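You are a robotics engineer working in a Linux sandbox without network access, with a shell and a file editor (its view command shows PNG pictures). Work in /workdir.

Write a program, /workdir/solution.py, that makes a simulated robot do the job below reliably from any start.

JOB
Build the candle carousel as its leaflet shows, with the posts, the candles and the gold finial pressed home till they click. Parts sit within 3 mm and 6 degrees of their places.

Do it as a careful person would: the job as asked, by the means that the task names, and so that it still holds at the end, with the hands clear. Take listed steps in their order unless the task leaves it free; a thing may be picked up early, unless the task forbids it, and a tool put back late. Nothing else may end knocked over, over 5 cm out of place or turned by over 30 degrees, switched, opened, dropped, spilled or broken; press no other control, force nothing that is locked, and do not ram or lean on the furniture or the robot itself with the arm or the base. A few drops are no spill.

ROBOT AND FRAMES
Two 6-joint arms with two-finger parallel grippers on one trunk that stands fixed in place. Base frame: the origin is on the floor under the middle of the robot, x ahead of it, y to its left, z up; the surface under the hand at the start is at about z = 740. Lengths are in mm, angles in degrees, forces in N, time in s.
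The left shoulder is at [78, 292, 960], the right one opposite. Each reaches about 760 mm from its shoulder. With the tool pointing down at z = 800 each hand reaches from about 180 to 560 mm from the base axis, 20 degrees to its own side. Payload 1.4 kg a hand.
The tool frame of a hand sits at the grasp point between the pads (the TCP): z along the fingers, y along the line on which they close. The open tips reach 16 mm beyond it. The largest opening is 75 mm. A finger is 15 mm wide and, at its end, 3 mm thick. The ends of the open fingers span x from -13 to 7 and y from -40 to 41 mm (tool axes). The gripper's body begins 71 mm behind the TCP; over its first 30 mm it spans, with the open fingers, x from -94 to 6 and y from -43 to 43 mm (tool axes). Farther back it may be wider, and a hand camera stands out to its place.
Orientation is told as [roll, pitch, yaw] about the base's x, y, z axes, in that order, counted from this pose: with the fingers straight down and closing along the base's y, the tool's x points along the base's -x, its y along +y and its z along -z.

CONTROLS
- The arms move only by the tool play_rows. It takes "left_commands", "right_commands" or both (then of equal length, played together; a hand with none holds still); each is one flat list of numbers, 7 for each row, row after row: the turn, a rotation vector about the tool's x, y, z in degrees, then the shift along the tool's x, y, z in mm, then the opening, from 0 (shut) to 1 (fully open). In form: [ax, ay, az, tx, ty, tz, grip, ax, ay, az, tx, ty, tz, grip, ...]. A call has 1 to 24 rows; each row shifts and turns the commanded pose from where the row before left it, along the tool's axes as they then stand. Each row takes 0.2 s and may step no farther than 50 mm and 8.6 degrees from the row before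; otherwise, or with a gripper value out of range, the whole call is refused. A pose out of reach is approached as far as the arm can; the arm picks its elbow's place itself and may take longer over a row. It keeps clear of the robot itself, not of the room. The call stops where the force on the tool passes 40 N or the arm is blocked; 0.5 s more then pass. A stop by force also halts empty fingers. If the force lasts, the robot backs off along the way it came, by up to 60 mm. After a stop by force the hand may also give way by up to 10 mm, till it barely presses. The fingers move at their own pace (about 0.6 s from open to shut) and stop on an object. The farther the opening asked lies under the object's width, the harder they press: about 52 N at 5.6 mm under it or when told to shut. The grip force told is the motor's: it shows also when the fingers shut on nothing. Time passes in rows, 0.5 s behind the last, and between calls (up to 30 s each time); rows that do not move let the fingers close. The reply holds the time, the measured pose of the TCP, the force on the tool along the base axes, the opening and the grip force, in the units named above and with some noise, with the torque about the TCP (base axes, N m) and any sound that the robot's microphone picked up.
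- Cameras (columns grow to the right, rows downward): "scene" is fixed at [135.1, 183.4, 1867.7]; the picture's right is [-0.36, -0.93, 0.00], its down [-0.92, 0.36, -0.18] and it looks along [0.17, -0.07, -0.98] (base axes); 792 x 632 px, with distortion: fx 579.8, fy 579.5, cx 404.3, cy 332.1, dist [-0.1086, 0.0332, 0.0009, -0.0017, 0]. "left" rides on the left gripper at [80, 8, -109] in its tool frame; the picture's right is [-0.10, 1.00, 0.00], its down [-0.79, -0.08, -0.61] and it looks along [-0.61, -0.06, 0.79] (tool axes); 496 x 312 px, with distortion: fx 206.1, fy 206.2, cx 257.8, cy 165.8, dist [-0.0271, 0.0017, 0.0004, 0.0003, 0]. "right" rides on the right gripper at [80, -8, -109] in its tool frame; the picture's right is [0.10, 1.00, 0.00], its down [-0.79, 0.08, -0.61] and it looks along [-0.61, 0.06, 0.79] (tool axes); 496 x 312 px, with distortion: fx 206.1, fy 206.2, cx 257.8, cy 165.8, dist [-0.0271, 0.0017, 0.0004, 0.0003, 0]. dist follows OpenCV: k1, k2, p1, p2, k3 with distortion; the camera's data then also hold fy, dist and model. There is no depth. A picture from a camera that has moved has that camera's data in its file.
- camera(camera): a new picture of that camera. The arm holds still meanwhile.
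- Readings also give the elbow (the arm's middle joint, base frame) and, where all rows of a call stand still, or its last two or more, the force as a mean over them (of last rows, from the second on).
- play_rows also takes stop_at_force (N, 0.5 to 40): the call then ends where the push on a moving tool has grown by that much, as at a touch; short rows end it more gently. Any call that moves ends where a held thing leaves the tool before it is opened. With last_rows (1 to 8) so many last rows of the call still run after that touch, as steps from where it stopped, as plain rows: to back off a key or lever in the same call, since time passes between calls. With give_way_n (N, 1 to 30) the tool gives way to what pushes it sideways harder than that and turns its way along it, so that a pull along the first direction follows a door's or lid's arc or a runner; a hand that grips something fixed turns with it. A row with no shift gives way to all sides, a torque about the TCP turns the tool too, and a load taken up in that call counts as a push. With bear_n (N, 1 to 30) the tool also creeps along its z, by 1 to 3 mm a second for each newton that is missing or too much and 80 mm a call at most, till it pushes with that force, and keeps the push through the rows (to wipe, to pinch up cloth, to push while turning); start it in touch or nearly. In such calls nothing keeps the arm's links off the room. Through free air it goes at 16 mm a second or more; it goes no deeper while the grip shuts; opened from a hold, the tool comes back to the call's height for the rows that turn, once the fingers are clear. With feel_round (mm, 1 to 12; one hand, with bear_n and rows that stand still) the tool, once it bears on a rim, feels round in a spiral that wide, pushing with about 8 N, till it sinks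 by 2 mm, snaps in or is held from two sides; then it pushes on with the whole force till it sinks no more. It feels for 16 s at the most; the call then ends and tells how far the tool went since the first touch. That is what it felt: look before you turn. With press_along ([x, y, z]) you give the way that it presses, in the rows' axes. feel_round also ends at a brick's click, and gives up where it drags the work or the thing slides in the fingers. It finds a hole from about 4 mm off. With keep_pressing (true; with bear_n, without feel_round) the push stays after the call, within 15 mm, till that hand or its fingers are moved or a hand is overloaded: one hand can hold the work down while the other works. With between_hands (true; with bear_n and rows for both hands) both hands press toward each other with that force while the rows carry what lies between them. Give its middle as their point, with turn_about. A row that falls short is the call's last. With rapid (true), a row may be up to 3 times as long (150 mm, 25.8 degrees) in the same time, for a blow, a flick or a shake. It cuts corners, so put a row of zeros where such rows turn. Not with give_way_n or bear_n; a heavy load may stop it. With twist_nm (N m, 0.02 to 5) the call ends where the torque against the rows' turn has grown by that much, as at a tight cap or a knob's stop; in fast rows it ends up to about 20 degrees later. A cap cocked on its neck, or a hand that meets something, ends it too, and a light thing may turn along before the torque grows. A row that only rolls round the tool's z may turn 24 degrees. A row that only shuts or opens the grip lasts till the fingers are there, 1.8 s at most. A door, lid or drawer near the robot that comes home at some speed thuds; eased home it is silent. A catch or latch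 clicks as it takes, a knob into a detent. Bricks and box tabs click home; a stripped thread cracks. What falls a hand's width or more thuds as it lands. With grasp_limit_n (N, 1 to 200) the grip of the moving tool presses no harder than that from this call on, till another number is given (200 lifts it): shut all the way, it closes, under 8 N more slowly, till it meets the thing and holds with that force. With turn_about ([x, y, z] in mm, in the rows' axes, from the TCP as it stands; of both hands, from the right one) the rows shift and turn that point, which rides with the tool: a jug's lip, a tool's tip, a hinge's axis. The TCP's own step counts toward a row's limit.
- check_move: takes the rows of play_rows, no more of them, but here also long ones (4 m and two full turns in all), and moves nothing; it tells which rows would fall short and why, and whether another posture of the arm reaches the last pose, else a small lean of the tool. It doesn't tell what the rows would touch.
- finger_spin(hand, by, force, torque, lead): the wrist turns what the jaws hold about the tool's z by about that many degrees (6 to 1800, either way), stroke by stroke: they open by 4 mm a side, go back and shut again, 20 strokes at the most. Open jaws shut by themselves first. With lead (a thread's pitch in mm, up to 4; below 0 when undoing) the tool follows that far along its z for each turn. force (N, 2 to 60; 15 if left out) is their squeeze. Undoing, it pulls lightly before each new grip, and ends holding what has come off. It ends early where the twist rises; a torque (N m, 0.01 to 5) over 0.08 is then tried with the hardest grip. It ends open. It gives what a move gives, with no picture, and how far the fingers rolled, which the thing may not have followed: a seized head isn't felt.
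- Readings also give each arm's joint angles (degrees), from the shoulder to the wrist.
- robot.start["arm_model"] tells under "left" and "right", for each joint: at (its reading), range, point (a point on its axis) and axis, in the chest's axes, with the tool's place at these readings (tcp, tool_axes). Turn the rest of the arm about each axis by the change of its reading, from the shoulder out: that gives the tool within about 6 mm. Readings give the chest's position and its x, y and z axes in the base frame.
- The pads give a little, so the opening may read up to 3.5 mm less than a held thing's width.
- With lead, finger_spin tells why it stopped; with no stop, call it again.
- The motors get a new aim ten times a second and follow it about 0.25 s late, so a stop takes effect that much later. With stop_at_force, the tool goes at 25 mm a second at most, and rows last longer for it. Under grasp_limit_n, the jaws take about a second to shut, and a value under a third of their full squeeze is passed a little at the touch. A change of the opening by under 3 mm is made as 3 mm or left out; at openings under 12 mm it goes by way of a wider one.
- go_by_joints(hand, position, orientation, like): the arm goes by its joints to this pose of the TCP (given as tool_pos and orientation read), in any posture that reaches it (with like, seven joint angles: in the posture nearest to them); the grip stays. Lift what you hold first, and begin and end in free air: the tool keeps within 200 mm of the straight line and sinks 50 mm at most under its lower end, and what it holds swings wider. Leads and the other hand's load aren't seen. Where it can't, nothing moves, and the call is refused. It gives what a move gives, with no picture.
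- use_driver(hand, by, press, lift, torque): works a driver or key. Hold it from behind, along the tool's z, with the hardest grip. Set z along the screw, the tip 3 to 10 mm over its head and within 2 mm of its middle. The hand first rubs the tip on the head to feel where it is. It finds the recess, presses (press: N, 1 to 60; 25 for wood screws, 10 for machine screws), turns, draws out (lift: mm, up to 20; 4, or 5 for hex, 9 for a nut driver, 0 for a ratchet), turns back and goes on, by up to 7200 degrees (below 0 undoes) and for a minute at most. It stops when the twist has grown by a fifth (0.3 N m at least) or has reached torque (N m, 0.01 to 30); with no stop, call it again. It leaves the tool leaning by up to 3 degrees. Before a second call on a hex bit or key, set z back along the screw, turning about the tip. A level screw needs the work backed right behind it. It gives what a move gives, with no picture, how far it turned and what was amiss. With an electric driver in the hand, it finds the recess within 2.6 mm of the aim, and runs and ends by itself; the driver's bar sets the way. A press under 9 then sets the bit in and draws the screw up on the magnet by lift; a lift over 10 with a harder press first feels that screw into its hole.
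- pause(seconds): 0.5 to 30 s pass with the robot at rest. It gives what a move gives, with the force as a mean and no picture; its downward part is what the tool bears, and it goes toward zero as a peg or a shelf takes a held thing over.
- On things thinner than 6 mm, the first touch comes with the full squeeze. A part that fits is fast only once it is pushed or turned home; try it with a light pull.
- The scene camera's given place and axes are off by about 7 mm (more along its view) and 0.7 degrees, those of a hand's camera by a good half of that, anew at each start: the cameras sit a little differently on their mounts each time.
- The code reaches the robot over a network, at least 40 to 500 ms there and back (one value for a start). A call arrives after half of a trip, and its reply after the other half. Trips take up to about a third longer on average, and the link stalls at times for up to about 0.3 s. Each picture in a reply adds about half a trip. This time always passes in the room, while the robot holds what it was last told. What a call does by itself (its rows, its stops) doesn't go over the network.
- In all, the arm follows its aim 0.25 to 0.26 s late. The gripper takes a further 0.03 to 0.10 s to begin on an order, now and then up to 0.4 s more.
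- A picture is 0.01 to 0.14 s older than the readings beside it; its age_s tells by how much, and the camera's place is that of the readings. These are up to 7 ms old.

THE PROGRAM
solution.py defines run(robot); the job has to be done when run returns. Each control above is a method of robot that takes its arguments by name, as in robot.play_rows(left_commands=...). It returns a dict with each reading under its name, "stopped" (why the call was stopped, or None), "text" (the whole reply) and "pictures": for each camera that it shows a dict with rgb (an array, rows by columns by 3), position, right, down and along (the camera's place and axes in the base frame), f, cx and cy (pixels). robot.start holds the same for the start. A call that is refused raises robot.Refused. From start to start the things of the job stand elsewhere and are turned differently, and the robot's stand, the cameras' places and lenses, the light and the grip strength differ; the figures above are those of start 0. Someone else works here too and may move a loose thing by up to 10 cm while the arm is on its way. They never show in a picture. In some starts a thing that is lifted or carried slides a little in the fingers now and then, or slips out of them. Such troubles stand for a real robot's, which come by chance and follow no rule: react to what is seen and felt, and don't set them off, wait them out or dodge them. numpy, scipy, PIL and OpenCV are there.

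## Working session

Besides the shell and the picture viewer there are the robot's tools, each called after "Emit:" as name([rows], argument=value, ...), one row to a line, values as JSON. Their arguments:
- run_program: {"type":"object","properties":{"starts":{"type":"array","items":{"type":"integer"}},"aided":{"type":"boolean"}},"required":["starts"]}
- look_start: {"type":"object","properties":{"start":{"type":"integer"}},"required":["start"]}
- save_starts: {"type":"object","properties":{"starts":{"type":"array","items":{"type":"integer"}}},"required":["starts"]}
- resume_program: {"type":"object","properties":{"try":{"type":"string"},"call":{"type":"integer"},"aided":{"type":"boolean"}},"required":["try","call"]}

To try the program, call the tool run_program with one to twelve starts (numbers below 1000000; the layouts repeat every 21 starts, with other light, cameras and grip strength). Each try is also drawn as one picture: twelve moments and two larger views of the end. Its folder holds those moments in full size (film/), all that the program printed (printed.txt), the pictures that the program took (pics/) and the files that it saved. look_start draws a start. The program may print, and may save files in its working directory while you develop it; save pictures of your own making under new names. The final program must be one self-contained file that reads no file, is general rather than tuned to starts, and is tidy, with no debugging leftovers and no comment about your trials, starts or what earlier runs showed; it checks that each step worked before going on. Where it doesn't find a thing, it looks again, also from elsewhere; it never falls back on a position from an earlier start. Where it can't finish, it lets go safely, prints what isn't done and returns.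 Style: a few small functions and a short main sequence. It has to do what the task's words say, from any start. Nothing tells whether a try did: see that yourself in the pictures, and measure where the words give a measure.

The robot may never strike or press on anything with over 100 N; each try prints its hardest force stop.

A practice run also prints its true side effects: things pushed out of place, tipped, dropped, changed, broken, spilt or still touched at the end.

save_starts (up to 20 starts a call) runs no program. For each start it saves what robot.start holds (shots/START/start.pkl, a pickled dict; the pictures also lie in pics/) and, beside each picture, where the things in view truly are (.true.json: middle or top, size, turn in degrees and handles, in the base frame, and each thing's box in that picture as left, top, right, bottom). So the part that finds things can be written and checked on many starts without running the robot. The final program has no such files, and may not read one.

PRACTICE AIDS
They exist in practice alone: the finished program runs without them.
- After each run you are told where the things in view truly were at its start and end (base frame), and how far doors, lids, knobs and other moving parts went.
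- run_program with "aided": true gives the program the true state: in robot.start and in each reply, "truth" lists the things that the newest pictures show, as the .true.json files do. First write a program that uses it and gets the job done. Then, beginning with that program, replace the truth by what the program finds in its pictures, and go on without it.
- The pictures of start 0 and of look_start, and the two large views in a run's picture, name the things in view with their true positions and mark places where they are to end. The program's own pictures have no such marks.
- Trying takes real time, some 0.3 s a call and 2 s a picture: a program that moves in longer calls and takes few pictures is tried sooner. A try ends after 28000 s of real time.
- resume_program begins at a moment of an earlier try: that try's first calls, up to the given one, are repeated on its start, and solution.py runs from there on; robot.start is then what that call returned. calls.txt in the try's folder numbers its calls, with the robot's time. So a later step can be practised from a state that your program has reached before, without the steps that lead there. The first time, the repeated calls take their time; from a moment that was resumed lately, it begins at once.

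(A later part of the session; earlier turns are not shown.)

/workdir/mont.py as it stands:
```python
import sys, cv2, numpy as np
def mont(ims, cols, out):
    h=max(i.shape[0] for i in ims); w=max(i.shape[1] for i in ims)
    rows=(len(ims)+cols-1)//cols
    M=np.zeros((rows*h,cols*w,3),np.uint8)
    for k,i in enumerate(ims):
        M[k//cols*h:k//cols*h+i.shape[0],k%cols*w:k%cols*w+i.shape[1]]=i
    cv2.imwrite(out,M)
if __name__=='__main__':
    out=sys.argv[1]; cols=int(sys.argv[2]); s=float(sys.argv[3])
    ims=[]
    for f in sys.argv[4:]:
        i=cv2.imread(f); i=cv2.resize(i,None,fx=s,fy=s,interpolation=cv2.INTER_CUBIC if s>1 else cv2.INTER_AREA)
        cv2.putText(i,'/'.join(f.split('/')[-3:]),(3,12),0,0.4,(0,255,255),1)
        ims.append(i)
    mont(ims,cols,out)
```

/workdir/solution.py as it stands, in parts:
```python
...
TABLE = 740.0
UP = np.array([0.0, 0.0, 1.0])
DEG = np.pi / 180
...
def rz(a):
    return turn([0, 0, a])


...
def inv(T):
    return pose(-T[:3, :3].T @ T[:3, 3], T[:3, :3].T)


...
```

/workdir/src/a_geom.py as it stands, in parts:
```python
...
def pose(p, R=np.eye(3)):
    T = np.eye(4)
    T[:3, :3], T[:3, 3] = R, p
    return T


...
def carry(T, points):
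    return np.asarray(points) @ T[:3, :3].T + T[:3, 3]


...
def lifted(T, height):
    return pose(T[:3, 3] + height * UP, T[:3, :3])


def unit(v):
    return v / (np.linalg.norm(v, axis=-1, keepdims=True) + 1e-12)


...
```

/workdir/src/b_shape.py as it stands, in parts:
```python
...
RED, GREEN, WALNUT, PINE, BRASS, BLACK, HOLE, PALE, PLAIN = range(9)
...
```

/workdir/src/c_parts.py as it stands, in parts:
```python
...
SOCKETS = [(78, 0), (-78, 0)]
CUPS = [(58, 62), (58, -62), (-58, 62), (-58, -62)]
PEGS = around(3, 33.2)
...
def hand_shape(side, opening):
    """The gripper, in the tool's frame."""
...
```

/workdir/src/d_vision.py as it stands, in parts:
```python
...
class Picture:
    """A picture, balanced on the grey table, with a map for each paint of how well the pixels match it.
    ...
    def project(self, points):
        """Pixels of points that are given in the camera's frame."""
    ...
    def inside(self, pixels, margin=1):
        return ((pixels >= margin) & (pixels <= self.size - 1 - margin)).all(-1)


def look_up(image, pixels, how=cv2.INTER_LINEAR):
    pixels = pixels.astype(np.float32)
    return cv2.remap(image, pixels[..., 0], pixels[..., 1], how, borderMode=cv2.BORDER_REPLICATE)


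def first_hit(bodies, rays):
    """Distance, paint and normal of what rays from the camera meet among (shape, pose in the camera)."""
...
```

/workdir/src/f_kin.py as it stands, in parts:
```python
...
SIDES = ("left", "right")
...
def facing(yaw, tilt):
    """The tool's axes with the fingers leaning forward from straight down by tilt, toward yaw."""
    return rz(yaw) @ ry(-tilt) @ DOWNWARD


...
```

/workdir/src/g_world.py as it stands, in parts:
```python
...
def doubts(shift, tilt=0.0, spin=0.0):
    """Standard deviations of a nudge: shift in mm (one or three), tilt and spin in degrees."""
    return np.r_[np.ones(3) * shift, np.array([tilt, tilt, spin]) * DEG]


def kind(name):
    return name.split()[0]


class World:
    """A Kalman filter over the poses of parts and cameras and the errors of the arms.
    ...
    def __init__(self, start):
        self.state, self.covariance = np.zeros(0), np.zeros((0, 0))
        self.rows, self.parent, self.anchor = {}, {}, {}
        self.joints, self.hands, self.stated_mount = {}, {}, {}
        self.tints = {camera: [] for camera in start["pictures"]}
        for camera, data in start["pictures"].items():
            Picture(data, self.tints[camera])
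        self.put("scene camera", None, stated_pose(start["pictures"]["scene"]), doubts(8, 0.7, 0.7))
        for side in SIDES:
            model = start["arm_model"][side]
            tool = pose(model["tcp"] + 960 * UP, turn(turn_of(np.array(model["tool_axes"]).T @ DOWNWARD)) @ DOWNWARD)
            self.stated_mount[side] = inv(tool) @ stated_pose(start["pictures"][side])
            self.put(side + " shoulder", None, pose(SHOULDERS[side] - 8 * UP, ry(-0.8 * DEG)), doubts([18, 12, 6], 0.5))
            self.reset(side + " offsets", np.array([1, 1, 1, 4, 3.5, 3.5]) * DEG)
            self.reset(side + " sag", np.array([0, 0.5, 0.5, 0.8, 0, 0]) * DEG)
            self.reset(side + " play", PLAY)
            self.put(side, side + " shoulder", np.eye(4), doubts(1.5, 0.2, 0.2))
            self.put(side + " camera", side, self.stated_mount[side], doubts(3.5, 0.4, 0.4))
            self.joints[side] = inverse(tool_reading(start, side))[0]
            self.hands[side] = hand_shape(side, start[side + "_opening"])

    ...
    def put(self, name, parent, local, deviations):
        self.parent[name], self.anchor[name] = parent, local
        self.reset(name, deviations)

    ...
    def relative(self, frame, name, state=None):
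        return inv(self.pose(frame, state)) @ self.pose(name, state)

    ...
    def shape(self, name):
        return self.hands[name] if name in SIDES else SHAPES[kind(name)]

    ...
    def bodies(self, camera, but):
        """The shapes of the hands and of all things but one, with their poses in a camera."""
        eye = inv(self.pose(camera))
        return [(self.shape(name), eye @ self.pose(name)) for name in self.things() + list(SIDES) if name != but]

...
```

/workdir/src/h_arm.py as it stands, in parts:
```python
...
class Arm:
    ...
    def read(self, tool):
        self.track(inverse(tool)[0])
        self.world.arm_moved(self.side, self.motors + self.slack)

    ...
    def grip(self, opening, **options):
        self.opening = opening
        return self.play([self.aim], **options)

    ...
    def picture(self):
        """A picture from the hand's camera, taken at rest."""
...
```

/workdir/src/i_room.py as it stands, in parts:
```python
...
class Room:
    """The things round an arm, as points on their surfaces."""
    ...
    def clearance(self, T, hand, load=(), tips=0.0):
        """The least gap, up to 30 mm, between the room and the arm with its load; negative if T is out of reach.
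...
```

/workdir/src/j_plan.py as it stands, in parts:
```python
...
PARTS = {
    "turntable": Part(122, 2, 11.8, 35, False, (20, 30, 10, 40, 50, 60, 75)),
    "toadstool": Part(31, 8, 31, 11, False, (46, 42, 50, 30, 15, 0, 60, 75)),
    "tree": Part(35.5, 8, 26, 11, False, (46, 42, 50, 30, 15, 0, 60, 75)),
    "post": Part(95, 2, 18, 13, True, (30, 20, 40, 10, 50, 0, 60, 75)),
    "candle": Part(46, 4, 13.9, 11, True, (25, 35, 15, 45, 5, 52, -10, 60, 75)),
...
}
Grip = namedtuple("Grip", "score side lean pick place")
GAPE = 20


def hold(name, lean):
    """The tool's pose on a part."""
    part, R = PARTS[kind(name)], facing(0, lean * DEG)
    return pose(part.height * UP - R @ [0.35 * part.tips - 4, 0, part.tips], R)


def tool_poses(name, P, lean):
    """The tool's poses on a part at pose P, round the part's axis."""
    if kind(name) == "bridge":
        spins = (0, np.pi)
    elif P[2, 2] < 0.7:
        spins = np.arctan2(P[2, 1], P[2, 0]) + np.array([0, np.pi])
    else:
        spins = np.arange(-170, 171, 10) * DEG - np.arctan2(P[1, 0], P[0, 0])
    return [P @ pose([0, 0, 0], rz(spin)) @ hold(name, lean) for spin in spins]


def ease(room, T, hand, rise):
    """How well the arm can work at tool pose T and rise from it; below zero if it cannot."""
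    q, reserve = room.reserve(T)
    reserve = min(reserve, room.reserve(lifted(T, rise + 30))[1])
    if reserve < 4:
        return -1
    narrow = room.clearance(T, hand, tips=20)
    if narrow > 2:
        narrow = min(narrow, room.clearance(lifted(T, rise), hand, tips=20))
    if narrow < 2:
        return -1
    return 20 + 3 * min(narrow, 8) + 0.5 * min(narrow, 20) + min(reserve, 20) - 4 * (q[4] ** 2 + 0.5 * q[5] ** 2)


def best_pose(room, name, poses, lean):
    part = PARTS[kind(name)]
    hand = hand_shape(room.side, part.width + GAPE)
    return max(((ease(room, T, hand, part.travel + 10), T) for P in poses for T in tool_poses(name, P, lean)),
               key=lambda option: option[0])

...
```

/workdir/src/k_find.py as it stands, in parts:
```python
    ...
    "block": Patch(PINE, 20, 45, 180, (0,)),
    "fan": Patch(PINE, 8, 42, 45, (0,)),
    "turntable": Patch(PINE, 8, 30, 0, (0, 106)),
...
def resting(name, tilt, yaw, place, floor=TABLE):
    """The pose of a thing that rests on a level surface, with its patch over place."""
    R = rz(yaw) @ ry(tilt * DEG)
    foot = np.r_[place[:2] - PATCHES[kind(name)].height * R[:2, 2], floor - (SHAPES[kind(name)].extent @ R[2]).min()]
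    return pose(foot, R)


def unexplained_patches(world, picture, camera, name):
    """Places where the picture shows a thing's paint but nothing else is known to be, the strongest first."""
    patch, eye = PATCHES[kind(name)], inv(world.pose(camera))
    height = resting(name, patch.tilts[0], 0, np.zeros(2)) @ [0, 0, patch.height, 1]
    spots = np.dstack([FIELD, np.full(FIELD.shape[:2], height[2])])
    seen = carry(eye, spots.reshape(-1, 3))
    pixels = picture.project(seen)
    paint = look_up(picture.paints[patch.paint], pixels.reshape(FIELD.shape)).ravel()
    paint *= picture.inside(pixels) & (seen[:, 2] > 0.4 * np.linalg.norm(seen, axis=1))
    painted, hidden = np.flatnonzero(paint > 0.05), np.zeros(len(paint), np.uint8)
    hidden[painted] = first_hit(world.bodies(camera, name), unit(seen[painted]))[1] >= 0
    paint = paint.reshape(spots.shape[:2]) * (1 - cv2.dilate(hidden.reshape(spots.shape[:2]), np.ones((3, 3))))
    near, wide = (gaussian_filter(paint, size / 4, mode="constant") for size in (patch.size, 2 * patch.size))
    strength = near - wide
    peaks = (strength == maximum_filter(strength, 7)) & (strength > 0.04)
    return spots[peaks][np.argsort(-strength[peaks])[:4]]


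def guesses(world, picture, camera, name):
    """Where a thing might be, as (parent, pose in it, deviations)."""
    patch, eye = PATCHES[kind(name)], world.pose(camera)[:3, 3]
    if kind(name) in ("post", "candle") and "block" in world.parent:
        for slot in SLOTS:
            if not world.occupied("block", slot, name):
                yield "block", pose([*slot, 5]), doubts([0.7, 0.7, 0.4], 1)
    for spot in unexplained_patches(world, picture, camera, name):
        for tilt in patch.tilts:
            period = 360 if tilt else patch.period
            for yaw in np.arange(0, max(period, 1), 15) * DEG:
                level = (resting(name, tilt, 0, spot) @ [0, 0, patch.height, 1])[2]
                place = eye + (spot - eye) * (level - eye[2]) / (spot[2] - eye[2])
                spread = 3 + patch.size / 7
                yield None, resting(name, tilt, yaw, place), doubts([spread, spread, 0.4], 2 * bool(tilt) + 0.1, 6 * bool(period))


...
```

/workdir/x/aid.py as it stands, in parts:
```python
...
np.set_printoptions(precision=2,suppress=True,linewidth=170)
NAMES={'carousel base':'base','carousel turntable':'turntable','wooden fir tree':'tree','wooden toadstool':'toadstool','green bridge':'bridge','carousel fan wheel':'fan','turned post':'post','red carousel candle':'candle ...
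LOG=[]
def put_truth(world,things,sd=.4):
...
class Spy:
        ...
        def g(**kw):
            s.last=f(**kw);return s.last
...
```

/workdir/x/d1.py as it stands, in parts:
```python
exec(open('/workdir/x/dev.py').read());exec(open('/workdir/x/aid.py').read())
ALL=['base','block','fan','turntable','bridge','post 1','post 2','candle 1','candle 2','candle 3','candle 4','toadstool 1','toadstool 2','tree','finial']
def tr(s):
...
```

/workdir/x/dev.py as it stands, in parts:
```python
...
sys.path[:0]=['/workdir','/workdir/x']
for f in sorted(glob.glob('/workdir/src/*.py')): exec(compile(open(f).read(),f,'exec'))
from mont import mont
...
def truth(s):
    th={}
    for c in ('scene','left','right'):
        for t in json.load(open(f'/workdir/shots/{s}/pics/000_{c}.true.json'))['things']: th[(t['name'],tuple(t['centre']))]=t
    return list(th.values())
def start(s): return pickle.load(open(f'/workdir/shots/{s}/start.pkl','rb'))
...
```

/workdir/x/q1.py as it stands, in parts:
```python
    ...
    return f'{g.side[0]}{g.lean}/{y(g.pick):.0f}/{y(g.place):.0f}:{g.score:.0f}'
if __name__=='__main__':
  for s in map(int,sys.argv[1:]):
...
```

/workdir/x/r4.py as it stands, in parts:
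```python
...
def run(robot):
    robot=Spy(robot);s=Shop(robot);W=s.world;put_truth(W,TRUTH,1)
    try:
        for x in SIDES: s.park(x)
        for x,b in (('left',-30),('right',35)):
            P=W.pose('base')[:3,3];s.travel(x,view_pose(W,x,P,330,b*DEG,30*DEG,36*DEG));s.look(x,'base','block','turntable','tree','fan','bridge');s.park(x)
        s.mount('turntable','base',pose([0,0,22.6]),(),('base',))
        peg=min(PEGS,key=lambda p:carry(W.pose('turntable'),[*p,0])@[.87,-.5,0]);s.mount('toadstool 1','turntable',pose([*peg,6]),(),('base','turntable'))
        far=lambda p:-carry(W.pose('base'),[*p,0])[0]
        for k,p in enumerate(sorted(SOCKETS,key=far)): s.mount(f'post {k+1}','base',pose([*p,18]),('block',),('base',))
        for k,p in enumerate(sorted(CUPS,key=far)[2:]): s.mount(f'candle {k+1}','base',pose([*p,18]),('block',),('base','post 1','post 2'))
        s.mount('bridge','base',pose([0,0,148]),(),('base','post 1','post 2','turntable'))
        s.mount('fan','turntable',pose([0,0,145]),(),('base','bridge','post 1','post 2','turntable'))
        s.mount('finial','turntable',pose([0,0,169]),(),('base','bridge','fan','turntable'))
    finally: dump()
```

```bash
cd /workdir && cat > x/d2.py <<'E'
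exec(open('/workdir/x/dev.py').read());exec(open('/workdir/x/aid.py').read())
ims=[]
for arg in sys.argv[1:]:
    s,n=arg.split(':');s=int(s)
    st=start(s);W=World(st);cam='scene camera';P=Picture(st['pictures']['scene'],W.tints['scene']);T=World(st);put_truth(T,truth(s%21)+truth(s))
    if n not in T.parent: print(arg,'hidden');continue
    u=P.project(carry(T.relative(cam,n),T.shape(n).middle)[None])[0].astype(int)
    cut=lambda im:cv2.resize(cv2.getRectSubPix(np.uint8(np.clip(im,0,255)),(130,130),tuple(map(float,u))),None,fx=2,fy=2)
    ims.append(np.vstack([cut(P.rgb[...,::-1]*170),cut(np.dstack([P.paints[k] for k in (WALNUT,PINE,RED)])*255)]))
    print(arg,T.pose(n)[:2,3],unexplained_patches(W,P,cam,n)[:,:2].tolist())
cv2.imwrite('v/d2.png',np.hstack(ims))
E
python3 x/d2.py 2:fan 7:fan 9:fan 16:fan 8:turntable 11:turntable 14:turntable
```

```text
2:fan [ 372. -201.] [[562.0, -232.0], [546.0, 244.0], [182.0, 644.0], [182.0, 192.0]]
7:fan [ 357. -118.] [[586.0, -172.0], [470.0, 320.0], [550.0, -604.0], [198.0, 536.0]]
9:fan [ 353. -292.] [[594.0, -284.0], [522.0, 204.0], [186.0, 540.0], [438.0, 688.0]]
16:fan [ 291. -260.] [[586.0, -268.0], [482.0, 208.0], [186.0, 336.0], [210.0, -284.0]]
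8:turntable [538. 420.] [[538.0, -52.0], [550.0, -520.0], [570.0, -592.0], [290.0, -528.0]]
11:turntable [492. 313.] [[594.0, -204.0], [198.0, 688.0], [222.0, 108.0], [222.0, 424.0]]
14:turntable [502. 338.] [[506.0, -208.0], [526.0, -616.0], [226.0, -208.0], [166.0, 672.0]]
```

View /workdir/v/d2.png

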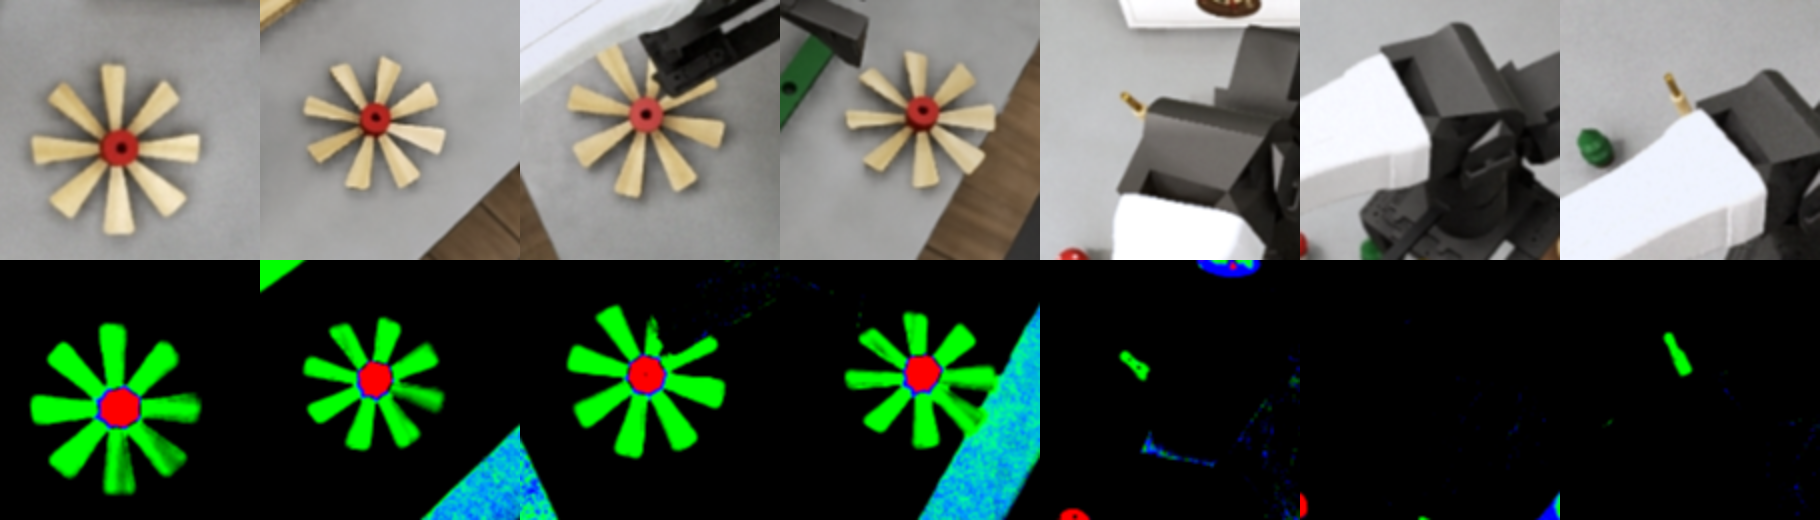

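```bash
cd /workdir && cat > x/ed.py <<'E'
def sub(f,a,b):
    f='/workdir/src/'+f+'.py';s=open(f).read();assert s.count(a)==1,(f,s.count(a),a);open(f,'w').write(s.replace(a,b))
def between(f,a,b,new):
    f='/workdir/src/'+f+'.py';s=open(f).read();i=s.index(a);j=s.index(b,i) if b else len(s);open(f,'w').write(s[:i]+new+s[j:])
E
python3 - <<'E'
exec(open('/workdir/x/ed.py').read())
sub('k_find','"fan": Patch(PINE, 8, 42, 45, (0,)),','"fan": Patch(RED, 22, 10, 45, (0,)),')
between('k_find','def unexplained_patches','def guesses','''def over_table(picture, eye):
    """A mask over the field of the places that lie within the table as a picture shows it."""
    seen = carry(eye, np.dstack([FIELD, np.full(FIELD.shape[:2], TABLE)]).reshape(-1, 3))
    pixels = picture.project(seen).reshape(FIELD.shape)
    grey = (look_up(picture.paints[PALE], pixels) > 0.5) & (abs(look_up(picture.rgb[..., 1], pixels) - 0.95) < 0.3)
    grey = cv2.erode(np.uint8(grey & picture.inside(pixels)), np.ones((5, 5)))
    if grey.any():
        cv2.fillConvexPoly(grey, cv2.convexHull(cv2.findNonZero(grey)), 1)
    return cv2.dilate(grey, np.ones((13, 13)))


def unexplained_patches(world, picture, camera, name):
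    """Places where the picture shows a thing's paint but nothing else is known to be, the strongest first."""
    patch, eye = PATCHES[kind(name)], inv(world.pose(camera))
    level = (resting(name, patch.tilts[0], 0, np.zeros(2)) @ [0, 0, patch.height, 1])[2]
    spots = np.dstack([FIELD, np.full(FIELD.shape[:2], level)])
    seen = carry(eye, spots.reshape(-1, 3))
    pixels = picture.project(seen)
    paint = look_up(picture.paints[patch.paint], pixels.reshape(FIELD.shape)).ravel()
    paint *= picture.inside(pixels) & (seen[:, 2] > 0.4 * np.linalg.norm(seen, axis=1))
    painted, hidden = np.flatnonzero(paint > 0.05), np.zeros(len(paint), np.uint8)
    hidden[painted] = first_hit(world.bodies(camera, name), unit(seen[painted]))[1] == patch.paint
    hidden = cv2.dilate(hidden.reshape(FIELD.shape[:2]), np.ones((3, 3)))
    paint = paint.reshape(hidden.shape) * (1 - hidden) * over_table(picture, eye)
    near, wide = (gaussian_filter(paint, size / 4, mode="constant") for size in (patch.size, 2 * patch.size))
    strength = near - wide
    peaks = (strength == maximum_filter(strength, 7)) & (strength > 0.035)
    return spots[peaks][np.argsort(-strength[peaks])[:6]]


''')
between('j_plan','Grip = namedtuple',None,'''Grip = namedtuple("Grip", "score side lean pick place")
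GAPE = 20


def hold(name, lean):
    """The tool's pose on a part."""
    part, R = PARTS[kind(name)], facing(0, lean * DEG)
    return pose(part.height * UP - R @ [0.35 * part.tips - 4, 0, part.tips], R)


def tool_poses(name, P, lean):
    """The tool's poses on a part at pose P, round the part's axis."""
    if kind(name) == "bridge":
        spins = (0, np.pi)
    elif P[2, 2] < 0.7:
        spins = np.arctan2(P[2, 1], P[2, 0]) + np.array([0, np.pi])
    else:
        spins = np.arange(-170, 171, 10) * DEG - np.arctan2(P[1, 0], P[0, 0])
    return [P @ pose([0, 0, 0], rz(spin)) @ hold(name, lean) for spin in spins]


def comfort(room, T, rise):
    """How well the joints suit tool pose T and a rise from it; below zero if they do not."""
    q, reserve = room.reserve(T)
    if reserve > 4:
        reserve = min(reserve, room.reserve(lifted(T, rise + 12))[1])
    return 20 + min(reserve, 20) - 4 * (q[4] ** 2 + 0.5 * q[5] ** 2) if reserve > 4 else -1


def elbow_room(room, T, hand, rise):
    """A score up to 34 for the space round the hand at T and above it; below zero if there is none."""
    narrow = room.clearance(T, hand, tips=20)
    if narrow > 2:
        narrow = min(narrow, room.clearance(lifted(T, rise), hand, tips=20))
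    return 3 * min(narrow, 8) + 0.5 * min(narrow, 20) if narrow > 2 else -100


def best_pose(room, name, poses, rise):
    """The best of some tool poses on a part, with its score; (-1, None) if none will do."""
    hand, best = hand_shape(room.side, PARTS[kind(name)].width + GAPE), (-1, None)
    for score, T in sorted(((comfort(room, T, rise), T) for T in poses), key=lambda option: -option[0]):
        if score > 0 and score + 34 > best[0]:
            best = max(best, (score + elbow_room(room, T, hand, rise), T), key=lambda option: option[0])
    return best


def holds(world, name, P, rise, among=None):
    """The ways to hold a part at pose P, as ((side, lean), (score, tool pose))."""
    for side in SIDES:
        room = Room(world, side, P[0, 3] + 35, **{name: P})
        for lean in PARTS[kind(name)].leans:
            if among is None or (side, lean) in among:
                score, T = best_pose(room, name, tool_poses(name, P, lean), rise)
                if score > 0:
                    yield (side, lean), (score, T)


def best_grip(name, picks, places):
    """The best grip that serves both to pick a part up and to place it, or None."""
    leans = PARTS[kind(name)].leans
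    grips = [Grip(min(a, b) + 0.3 * (a + b) - 1.5 * leans.index(lean), side, lean, pick, place)
             for (side, lean), (a, pick) in picks.items() if (side, lean) in places for b, place in [places[side, lean]]]
    return max(grips, key=lambda grip: grip.score, default=None)


def rise_from(name):
    return PARTS[kind(name)].travel + 10


def choose_grip(world, name, goal):
    places = dict(holds(world, name, goal, rise_from(name)))
    return best_grip(name, dict(holds(world, name, world.pose(name), 25, places)), places)
''')
E
cat > x/q2.py <<'E'
exec(open('/workdir/x/dev.py').read());exec(open('/workdir/x/aid.py').read());import copy
def world_of(s):
    th={}
    for k in (s%21,s%21+21):
        if k<40:
            for t in truth(k): th[(t['name'],tuple(t['centre']))]=t
    th=list(th.values());W=World(start(s));put_truth(W,[t for t in th if NAMES.get(t['name']) not in('post','candle')])
    for n,p in zip(('post 1','post 2','candle 1','candle 2','candle 3','candle 4'),((0,30),(60,30),(-60,-30),(0,-30),(60,-30),(-60,30))):
        if 'block' in W.parent: W.put(n,'block',pose([*p,5]),doubts(.5,.5))
    return W
def seats(W):
    far=lambda p:-carry(W.pose('base'),[*p,0])[0]
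    return [('turntable','base',pose([0,0,22.6]))]+[(n,'turntable',pose([*p,6])) for n,p in zip(('toadstool 1','toadstool 2','tree'),PEGS)]+[(f'post {k+1}','base',pose([*p,18])) for k,p in enumerate(sorted(SOCKETS,key=far))]+[(f'candle {k+1}','base',pose([*p,20])) for k,p in enumerate(sorted(CUPS,key=far))]+[('bridge','base',pose([0,0,148])),('fan','turntable',pose([0,0,145])),('finial','turntable',pose([0,0,169]))]
if __name__=='__main__':
  for s in map(int,sys.argv[1:]):
    W=world_of(s);out=[];t0=time.time()
    for n,par,L in seats(W):
        if kind(n) not in('toadstool','tree'):
            pl=dict(holds(W,n,W.pose(par)@L,rise_from(n)));g=best_grip(n,dict(holds(W,n,W.pose(n),25,pl)),pl) if n in W.parent else None
            out.append(f'{n[:3]} '+(f'{g.side[0]}{g.lean}:{g.score:.0f}' if g else 'RELAY' if pl else 'NOPLACE')+f'/{max([v[0] for v in pl.values()],default=0):.0f}')
        W.put(n,par,L,doubts(.1))
    print(s,W.pose('base')[:2,3],'%.0fs'%(time.time()-t0),' '.join(out),flush=True)
E
(python3 x/q2.py 0 1 2 3 4 5 6 7 8 9 10 > /tmp/a.txt 2>&1 & python3 x/q2.py 11 12 13 14 15 16 17 18 19 20 > /tmp/b.txt 2>&1; wait); cat /tmp/a.txt /tmp/b.txt
```

```text
0 [457. 194.] 4s tur l20:110/69 pos l40:105/69 pos r40:108/69 can l25:110/69 can l25:110/69 can r25:110/69 can l35:109/69 bri l15:97/69 fan l35:88/57 fin r100:100/69
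1 [507. 104.] 4s tur l20:110/69 pos r30:110/69 pos r50:104/69 can l45:95/63 can l45:97/68 can r25:110/69 can l35:109/69 bri l42:93/61 fan l35:83/57 fin l84:102/69
2 [489.  36.] 4s tur l20:110/69 pos r40:107/69 pos r30:110/69 can l52:94/67 can r25:106/65 can r35:109/69 can r25:110/69 bri l42:91/59 fan l35:86/56 fin l70:106/69
3 [451.  -2.] 5s tur l20:110/69 pos r30:110/69 pos r30:110/69 can r15:108/69 can r35:93/69 can r25:110/69 can r35:109/69 bri l35:102/66 fan r35:88/57 fin l62:105/69
4 [494.  31.] 4s tur l30:109/69 pos r30:110/69 pos r40:107/69 can r25:102/64 can l45:99/66 can r25:110/69 can r35:109/69 bri l42:99/65 fan l44:85/57 fin RELAY/69
5 [457.   0.] 5s tur l20:110/69 pos r30:110/69 pos r30:110/69 can r25:107/68 can l60:96/69 can r35:109/69 can r35:109/69 bri l35:107/68 fan r35:85/57 fin l62:103/69
6 [465. -50.] 5s tur l30:109/69 pos r30:110/69 pos r30:110/69 can r15:108/69 can r35:101/66 can r25:110/69 can r35:109/69 bri r35:99/66 fan r25:87/55 fin r84:102/69
7 [483.  99.] 4s tur l20:110/69 pos r50:104/69 pos r30:110/69 can l35:99/69 can r45:102/66 can r35:109/69 can r25:110/69 bri l35:80/51 fan l35:87/57 fin RELAY/69
8 [499. 221.] 4s tur l20:111/69 pos l40:107/69 pos l40:107/69 can l25:106/66 can l25:107/69 can l35:109/69 can l35:109/69 bri l42:82/53 fan l35:85/56 fin l56:103/69
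9 [465. -50.] 4s tur l30:109/69 pos r30:110/69 pos r30:110/69 can r15:107/69 can r35:101/66 can r25:110/69 can r35:109/69 bri l42:100/66 fan r25:85/55 fin l56:103/69
10 [489.  42.] 4s tur l20:111/69 pos r50:104/69 pos r30:110/69 can r45:91/67 can r25:107/67 can r35:109/69 can r35:109/69 bri r42:100/67 fan l44:87/57 fin RELAY/69
11 [463.  62.] 4s tur l20:110/69 pos r40:107/69 pos r30:110/69 can l52:94/69 can r25:106/66 can r25:109/69 can r35:109/69 bri r42:100/66 fan l35:86/55 fin l56:102/69
12 [460. 135.] 3s tur l20:111/69 pos RELAY/69 pos RELAY/69 can RELAY/69 can RELAY/69 can RELAY/69 can RELAY/69 bri l35:97/65 fan l35:86/56 fin l-68:66/69
13 [495.  21.] 4s tur l30:109/69 pos r30:110/69 pos r30:110/69 can l52:99/67 can l60:94/69 can r35:109/69 can r35:109/69 bri l35:106/67 fan r35:85/55 fin l84:106/69
14 [456.  72.] 5s tur l20:110/69 pos r30:110/69 pos r40:107/69 can l25:108/67 can l45:99/69 can r25:110/69 can r35:109/69 bri l35:99/66 fan l35:86/57 fin l70:106/69
15 [530.  78.] 3s tur l30:109/69 pos r60:101/69 pos r30:110/69 can RELAY/61 can r52:99/66 can r45:106/69 can r35:109/69 bri NOPLACE/0 fan l35:86/56 fin l62:104/69
16 [540.  27.] 3s tur l30:107/69 pos r30:110/69 pos r50:104/69 can NOPLACE/0 can l60:70/64 can r25:110/69 can r35:109/69 bri NOPLACE/0 fan l44:85/57 fin l84:100/69
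17 [560. -60.] 3s tur l50:104/69 pos r40:107/69 pos r30:110/69 can RELAY/47 can NOPLACE/0 can r35:109/69 can r25:109/69 bri NOPLACE/0 fan r44:84/55 fin l62:104/69
18 [480.  42.] 4s tur l20:110/69 pos r40:107/69 pos r40:107/69 can r25:106/66 can l60:76/69 can r25:110/69 can r35:109/69 bri l35:97/65 fan l35:85/57 fin l70:106/69
19 [453. 197.] 4s tur l20:110/69 pos r40:107/69 pos l50:104/69 can l25:105/69 can l35:100/69 can r25:110/69 can l35:109/69 bri l35:89/55 fan l35:87/57 fin l56:92/69
20 [462. 160.] 4s tur l20:111/69 pos l50:104/69 pos r30:110/69 can l25:107/69 can r45:103/69 can r45:106/69 can r25:110/69 bri NOPLACE/0 fan l35:88/56 fin r70:106/69
```

```bash
cd /workdir && sed -n 1,40p x/r3.py | cut -c1-220 | tail -22; tail -22 runs/010_start2/printed.txt | cut -c1-200; grep -n "heard" -r runs/011_start2/calls.txt | head -3
```

```text
        go(a,view_pose(W,'left',P,260,-50*DEG,20*DEG,45*DEG));look(a,'base','tree','turntable')
        a.opening=0
        T=pose([480,345,775],facing(0,30*DEG));go(a,T);rec(a,'over')
        for k in range(1,13):
            a.play([lifted(a.aim,-7)]*3);rec(a,'down')
        for k in range(1,13):
            a.play([lifted(a.aim,7)]*3);rec(a,'up')
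        a.move(T);rec(a,'over')
        a.play([lifted(a.aim,-5*k) for k in range(1,16)],stop_at_force=6);rec(a,'stop6');print(a.reply['text'][:200])
        a.play([a.aim]*3);rec(a,'still')
        a.play([lifted(a.aim,30)]*3);rec(a,'up30')
        a.move(T);rec(a,'over');a.move(lifted(T,-15));rec(a,'over')
        for f in (8,25):
            a.play([a.aim]*8,bear_n=f,press_along=list(-a.pose()[2,:3]));rec(a,'bear');print(a.reply['text'][:300])
            a.play([a.aim]*3);rec(a,'still')
        a.play([lifted(a.aim,30)]*3);rec(a,'up30')
        a.opening=30;a.move(lifted(T,60));rec(a,'over')
        G=pose(W.pose('base')[:3,3]+[0,0,42],facing(-35*DEG,30*DEG));go(a,lifted(G,50));look(a,'base')
        G=pose(W.pose('base')[:3,3]+[0,0,42],facing(-35*DEG,30*DEG));a.move(G);a.opening=0;a.play([a.aim]);rec(a,'shut');print(a.reply['text'])
        a.move(lifted(G,15));rec(a,'lift')
        G=nudged(G,np.r_[-60,-30,0,0,0,40*DEG]);a.move(lifted(G,15),step=10);rec(a,'moved');a.move(G);rec(a,'down');a.opening=30;a.play([a.aim]);rec(a,'open');a.move(lifted(G,80))
    finally: dump()
left_moment: [0.25, 0.12, 0.0]
left_opening: 5.6
left_grip_force: 51.1
left_joint angles: [32.2, 41.0, 0.0, 95.3, 9.0, 87.9, 1.2]
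left_elbow: [223.9, 196.9, 1158.9]
right_tool_pos: [218.2, -499.0, 1029.5]
right_orientation: [-0.9, 0.4, -42.9]
right_contact_force: [-0.2, -0.1, -0.3]
right_mean force: [-0.12, 0.3, -0.13]
right_moment: [-0.01, 0.0, -0.01]
right_opening: 75.0
right_grip_force: 0.1
right_joint angles: [-49.7, 6.8, 0.0, 86.1, 87.4, 91.0, -6.8]
right_elbow: [93.0, -338.9, 1222.2]
left joints allow a turn about the tool's z of: [120.0, -120.0]
chest position: [-0.0, -0.1, 960.0]
chest axes: [[1.0, 0.0, 0.0], [0.0, 1.0, 0.0], [0.0, 0.0, 1.0]]
stops so far: 1, the hardest at 40 N
lift t 76.3 pos [485.35  40.02 786.84] aim-read [ 6.16 -5.39 17.08 -0.78 -1.95 -0.32] F [-0.3, 0.9, -5.8] None
moved t 79.0 pos [422.34  11.2  786.49] aim-read [-0.33 -1.46 -6.83  0.64  0.41  0.13] F [-2.8, 4.6, -2.5] None
down t 80.4 pos [424.5   10.3  784.87] aim-read [ -5.08   3.24 -14.93   1.05   0.82   0.14] F [-1.4, 3.3, 0.7] None
open t 81.4 pos [431.     5.87 786.99] aim-read [-11.38   7.54 -17.73   2.01   2.53  -0.05] F [-1.1, 1.3, 1.3] None
```

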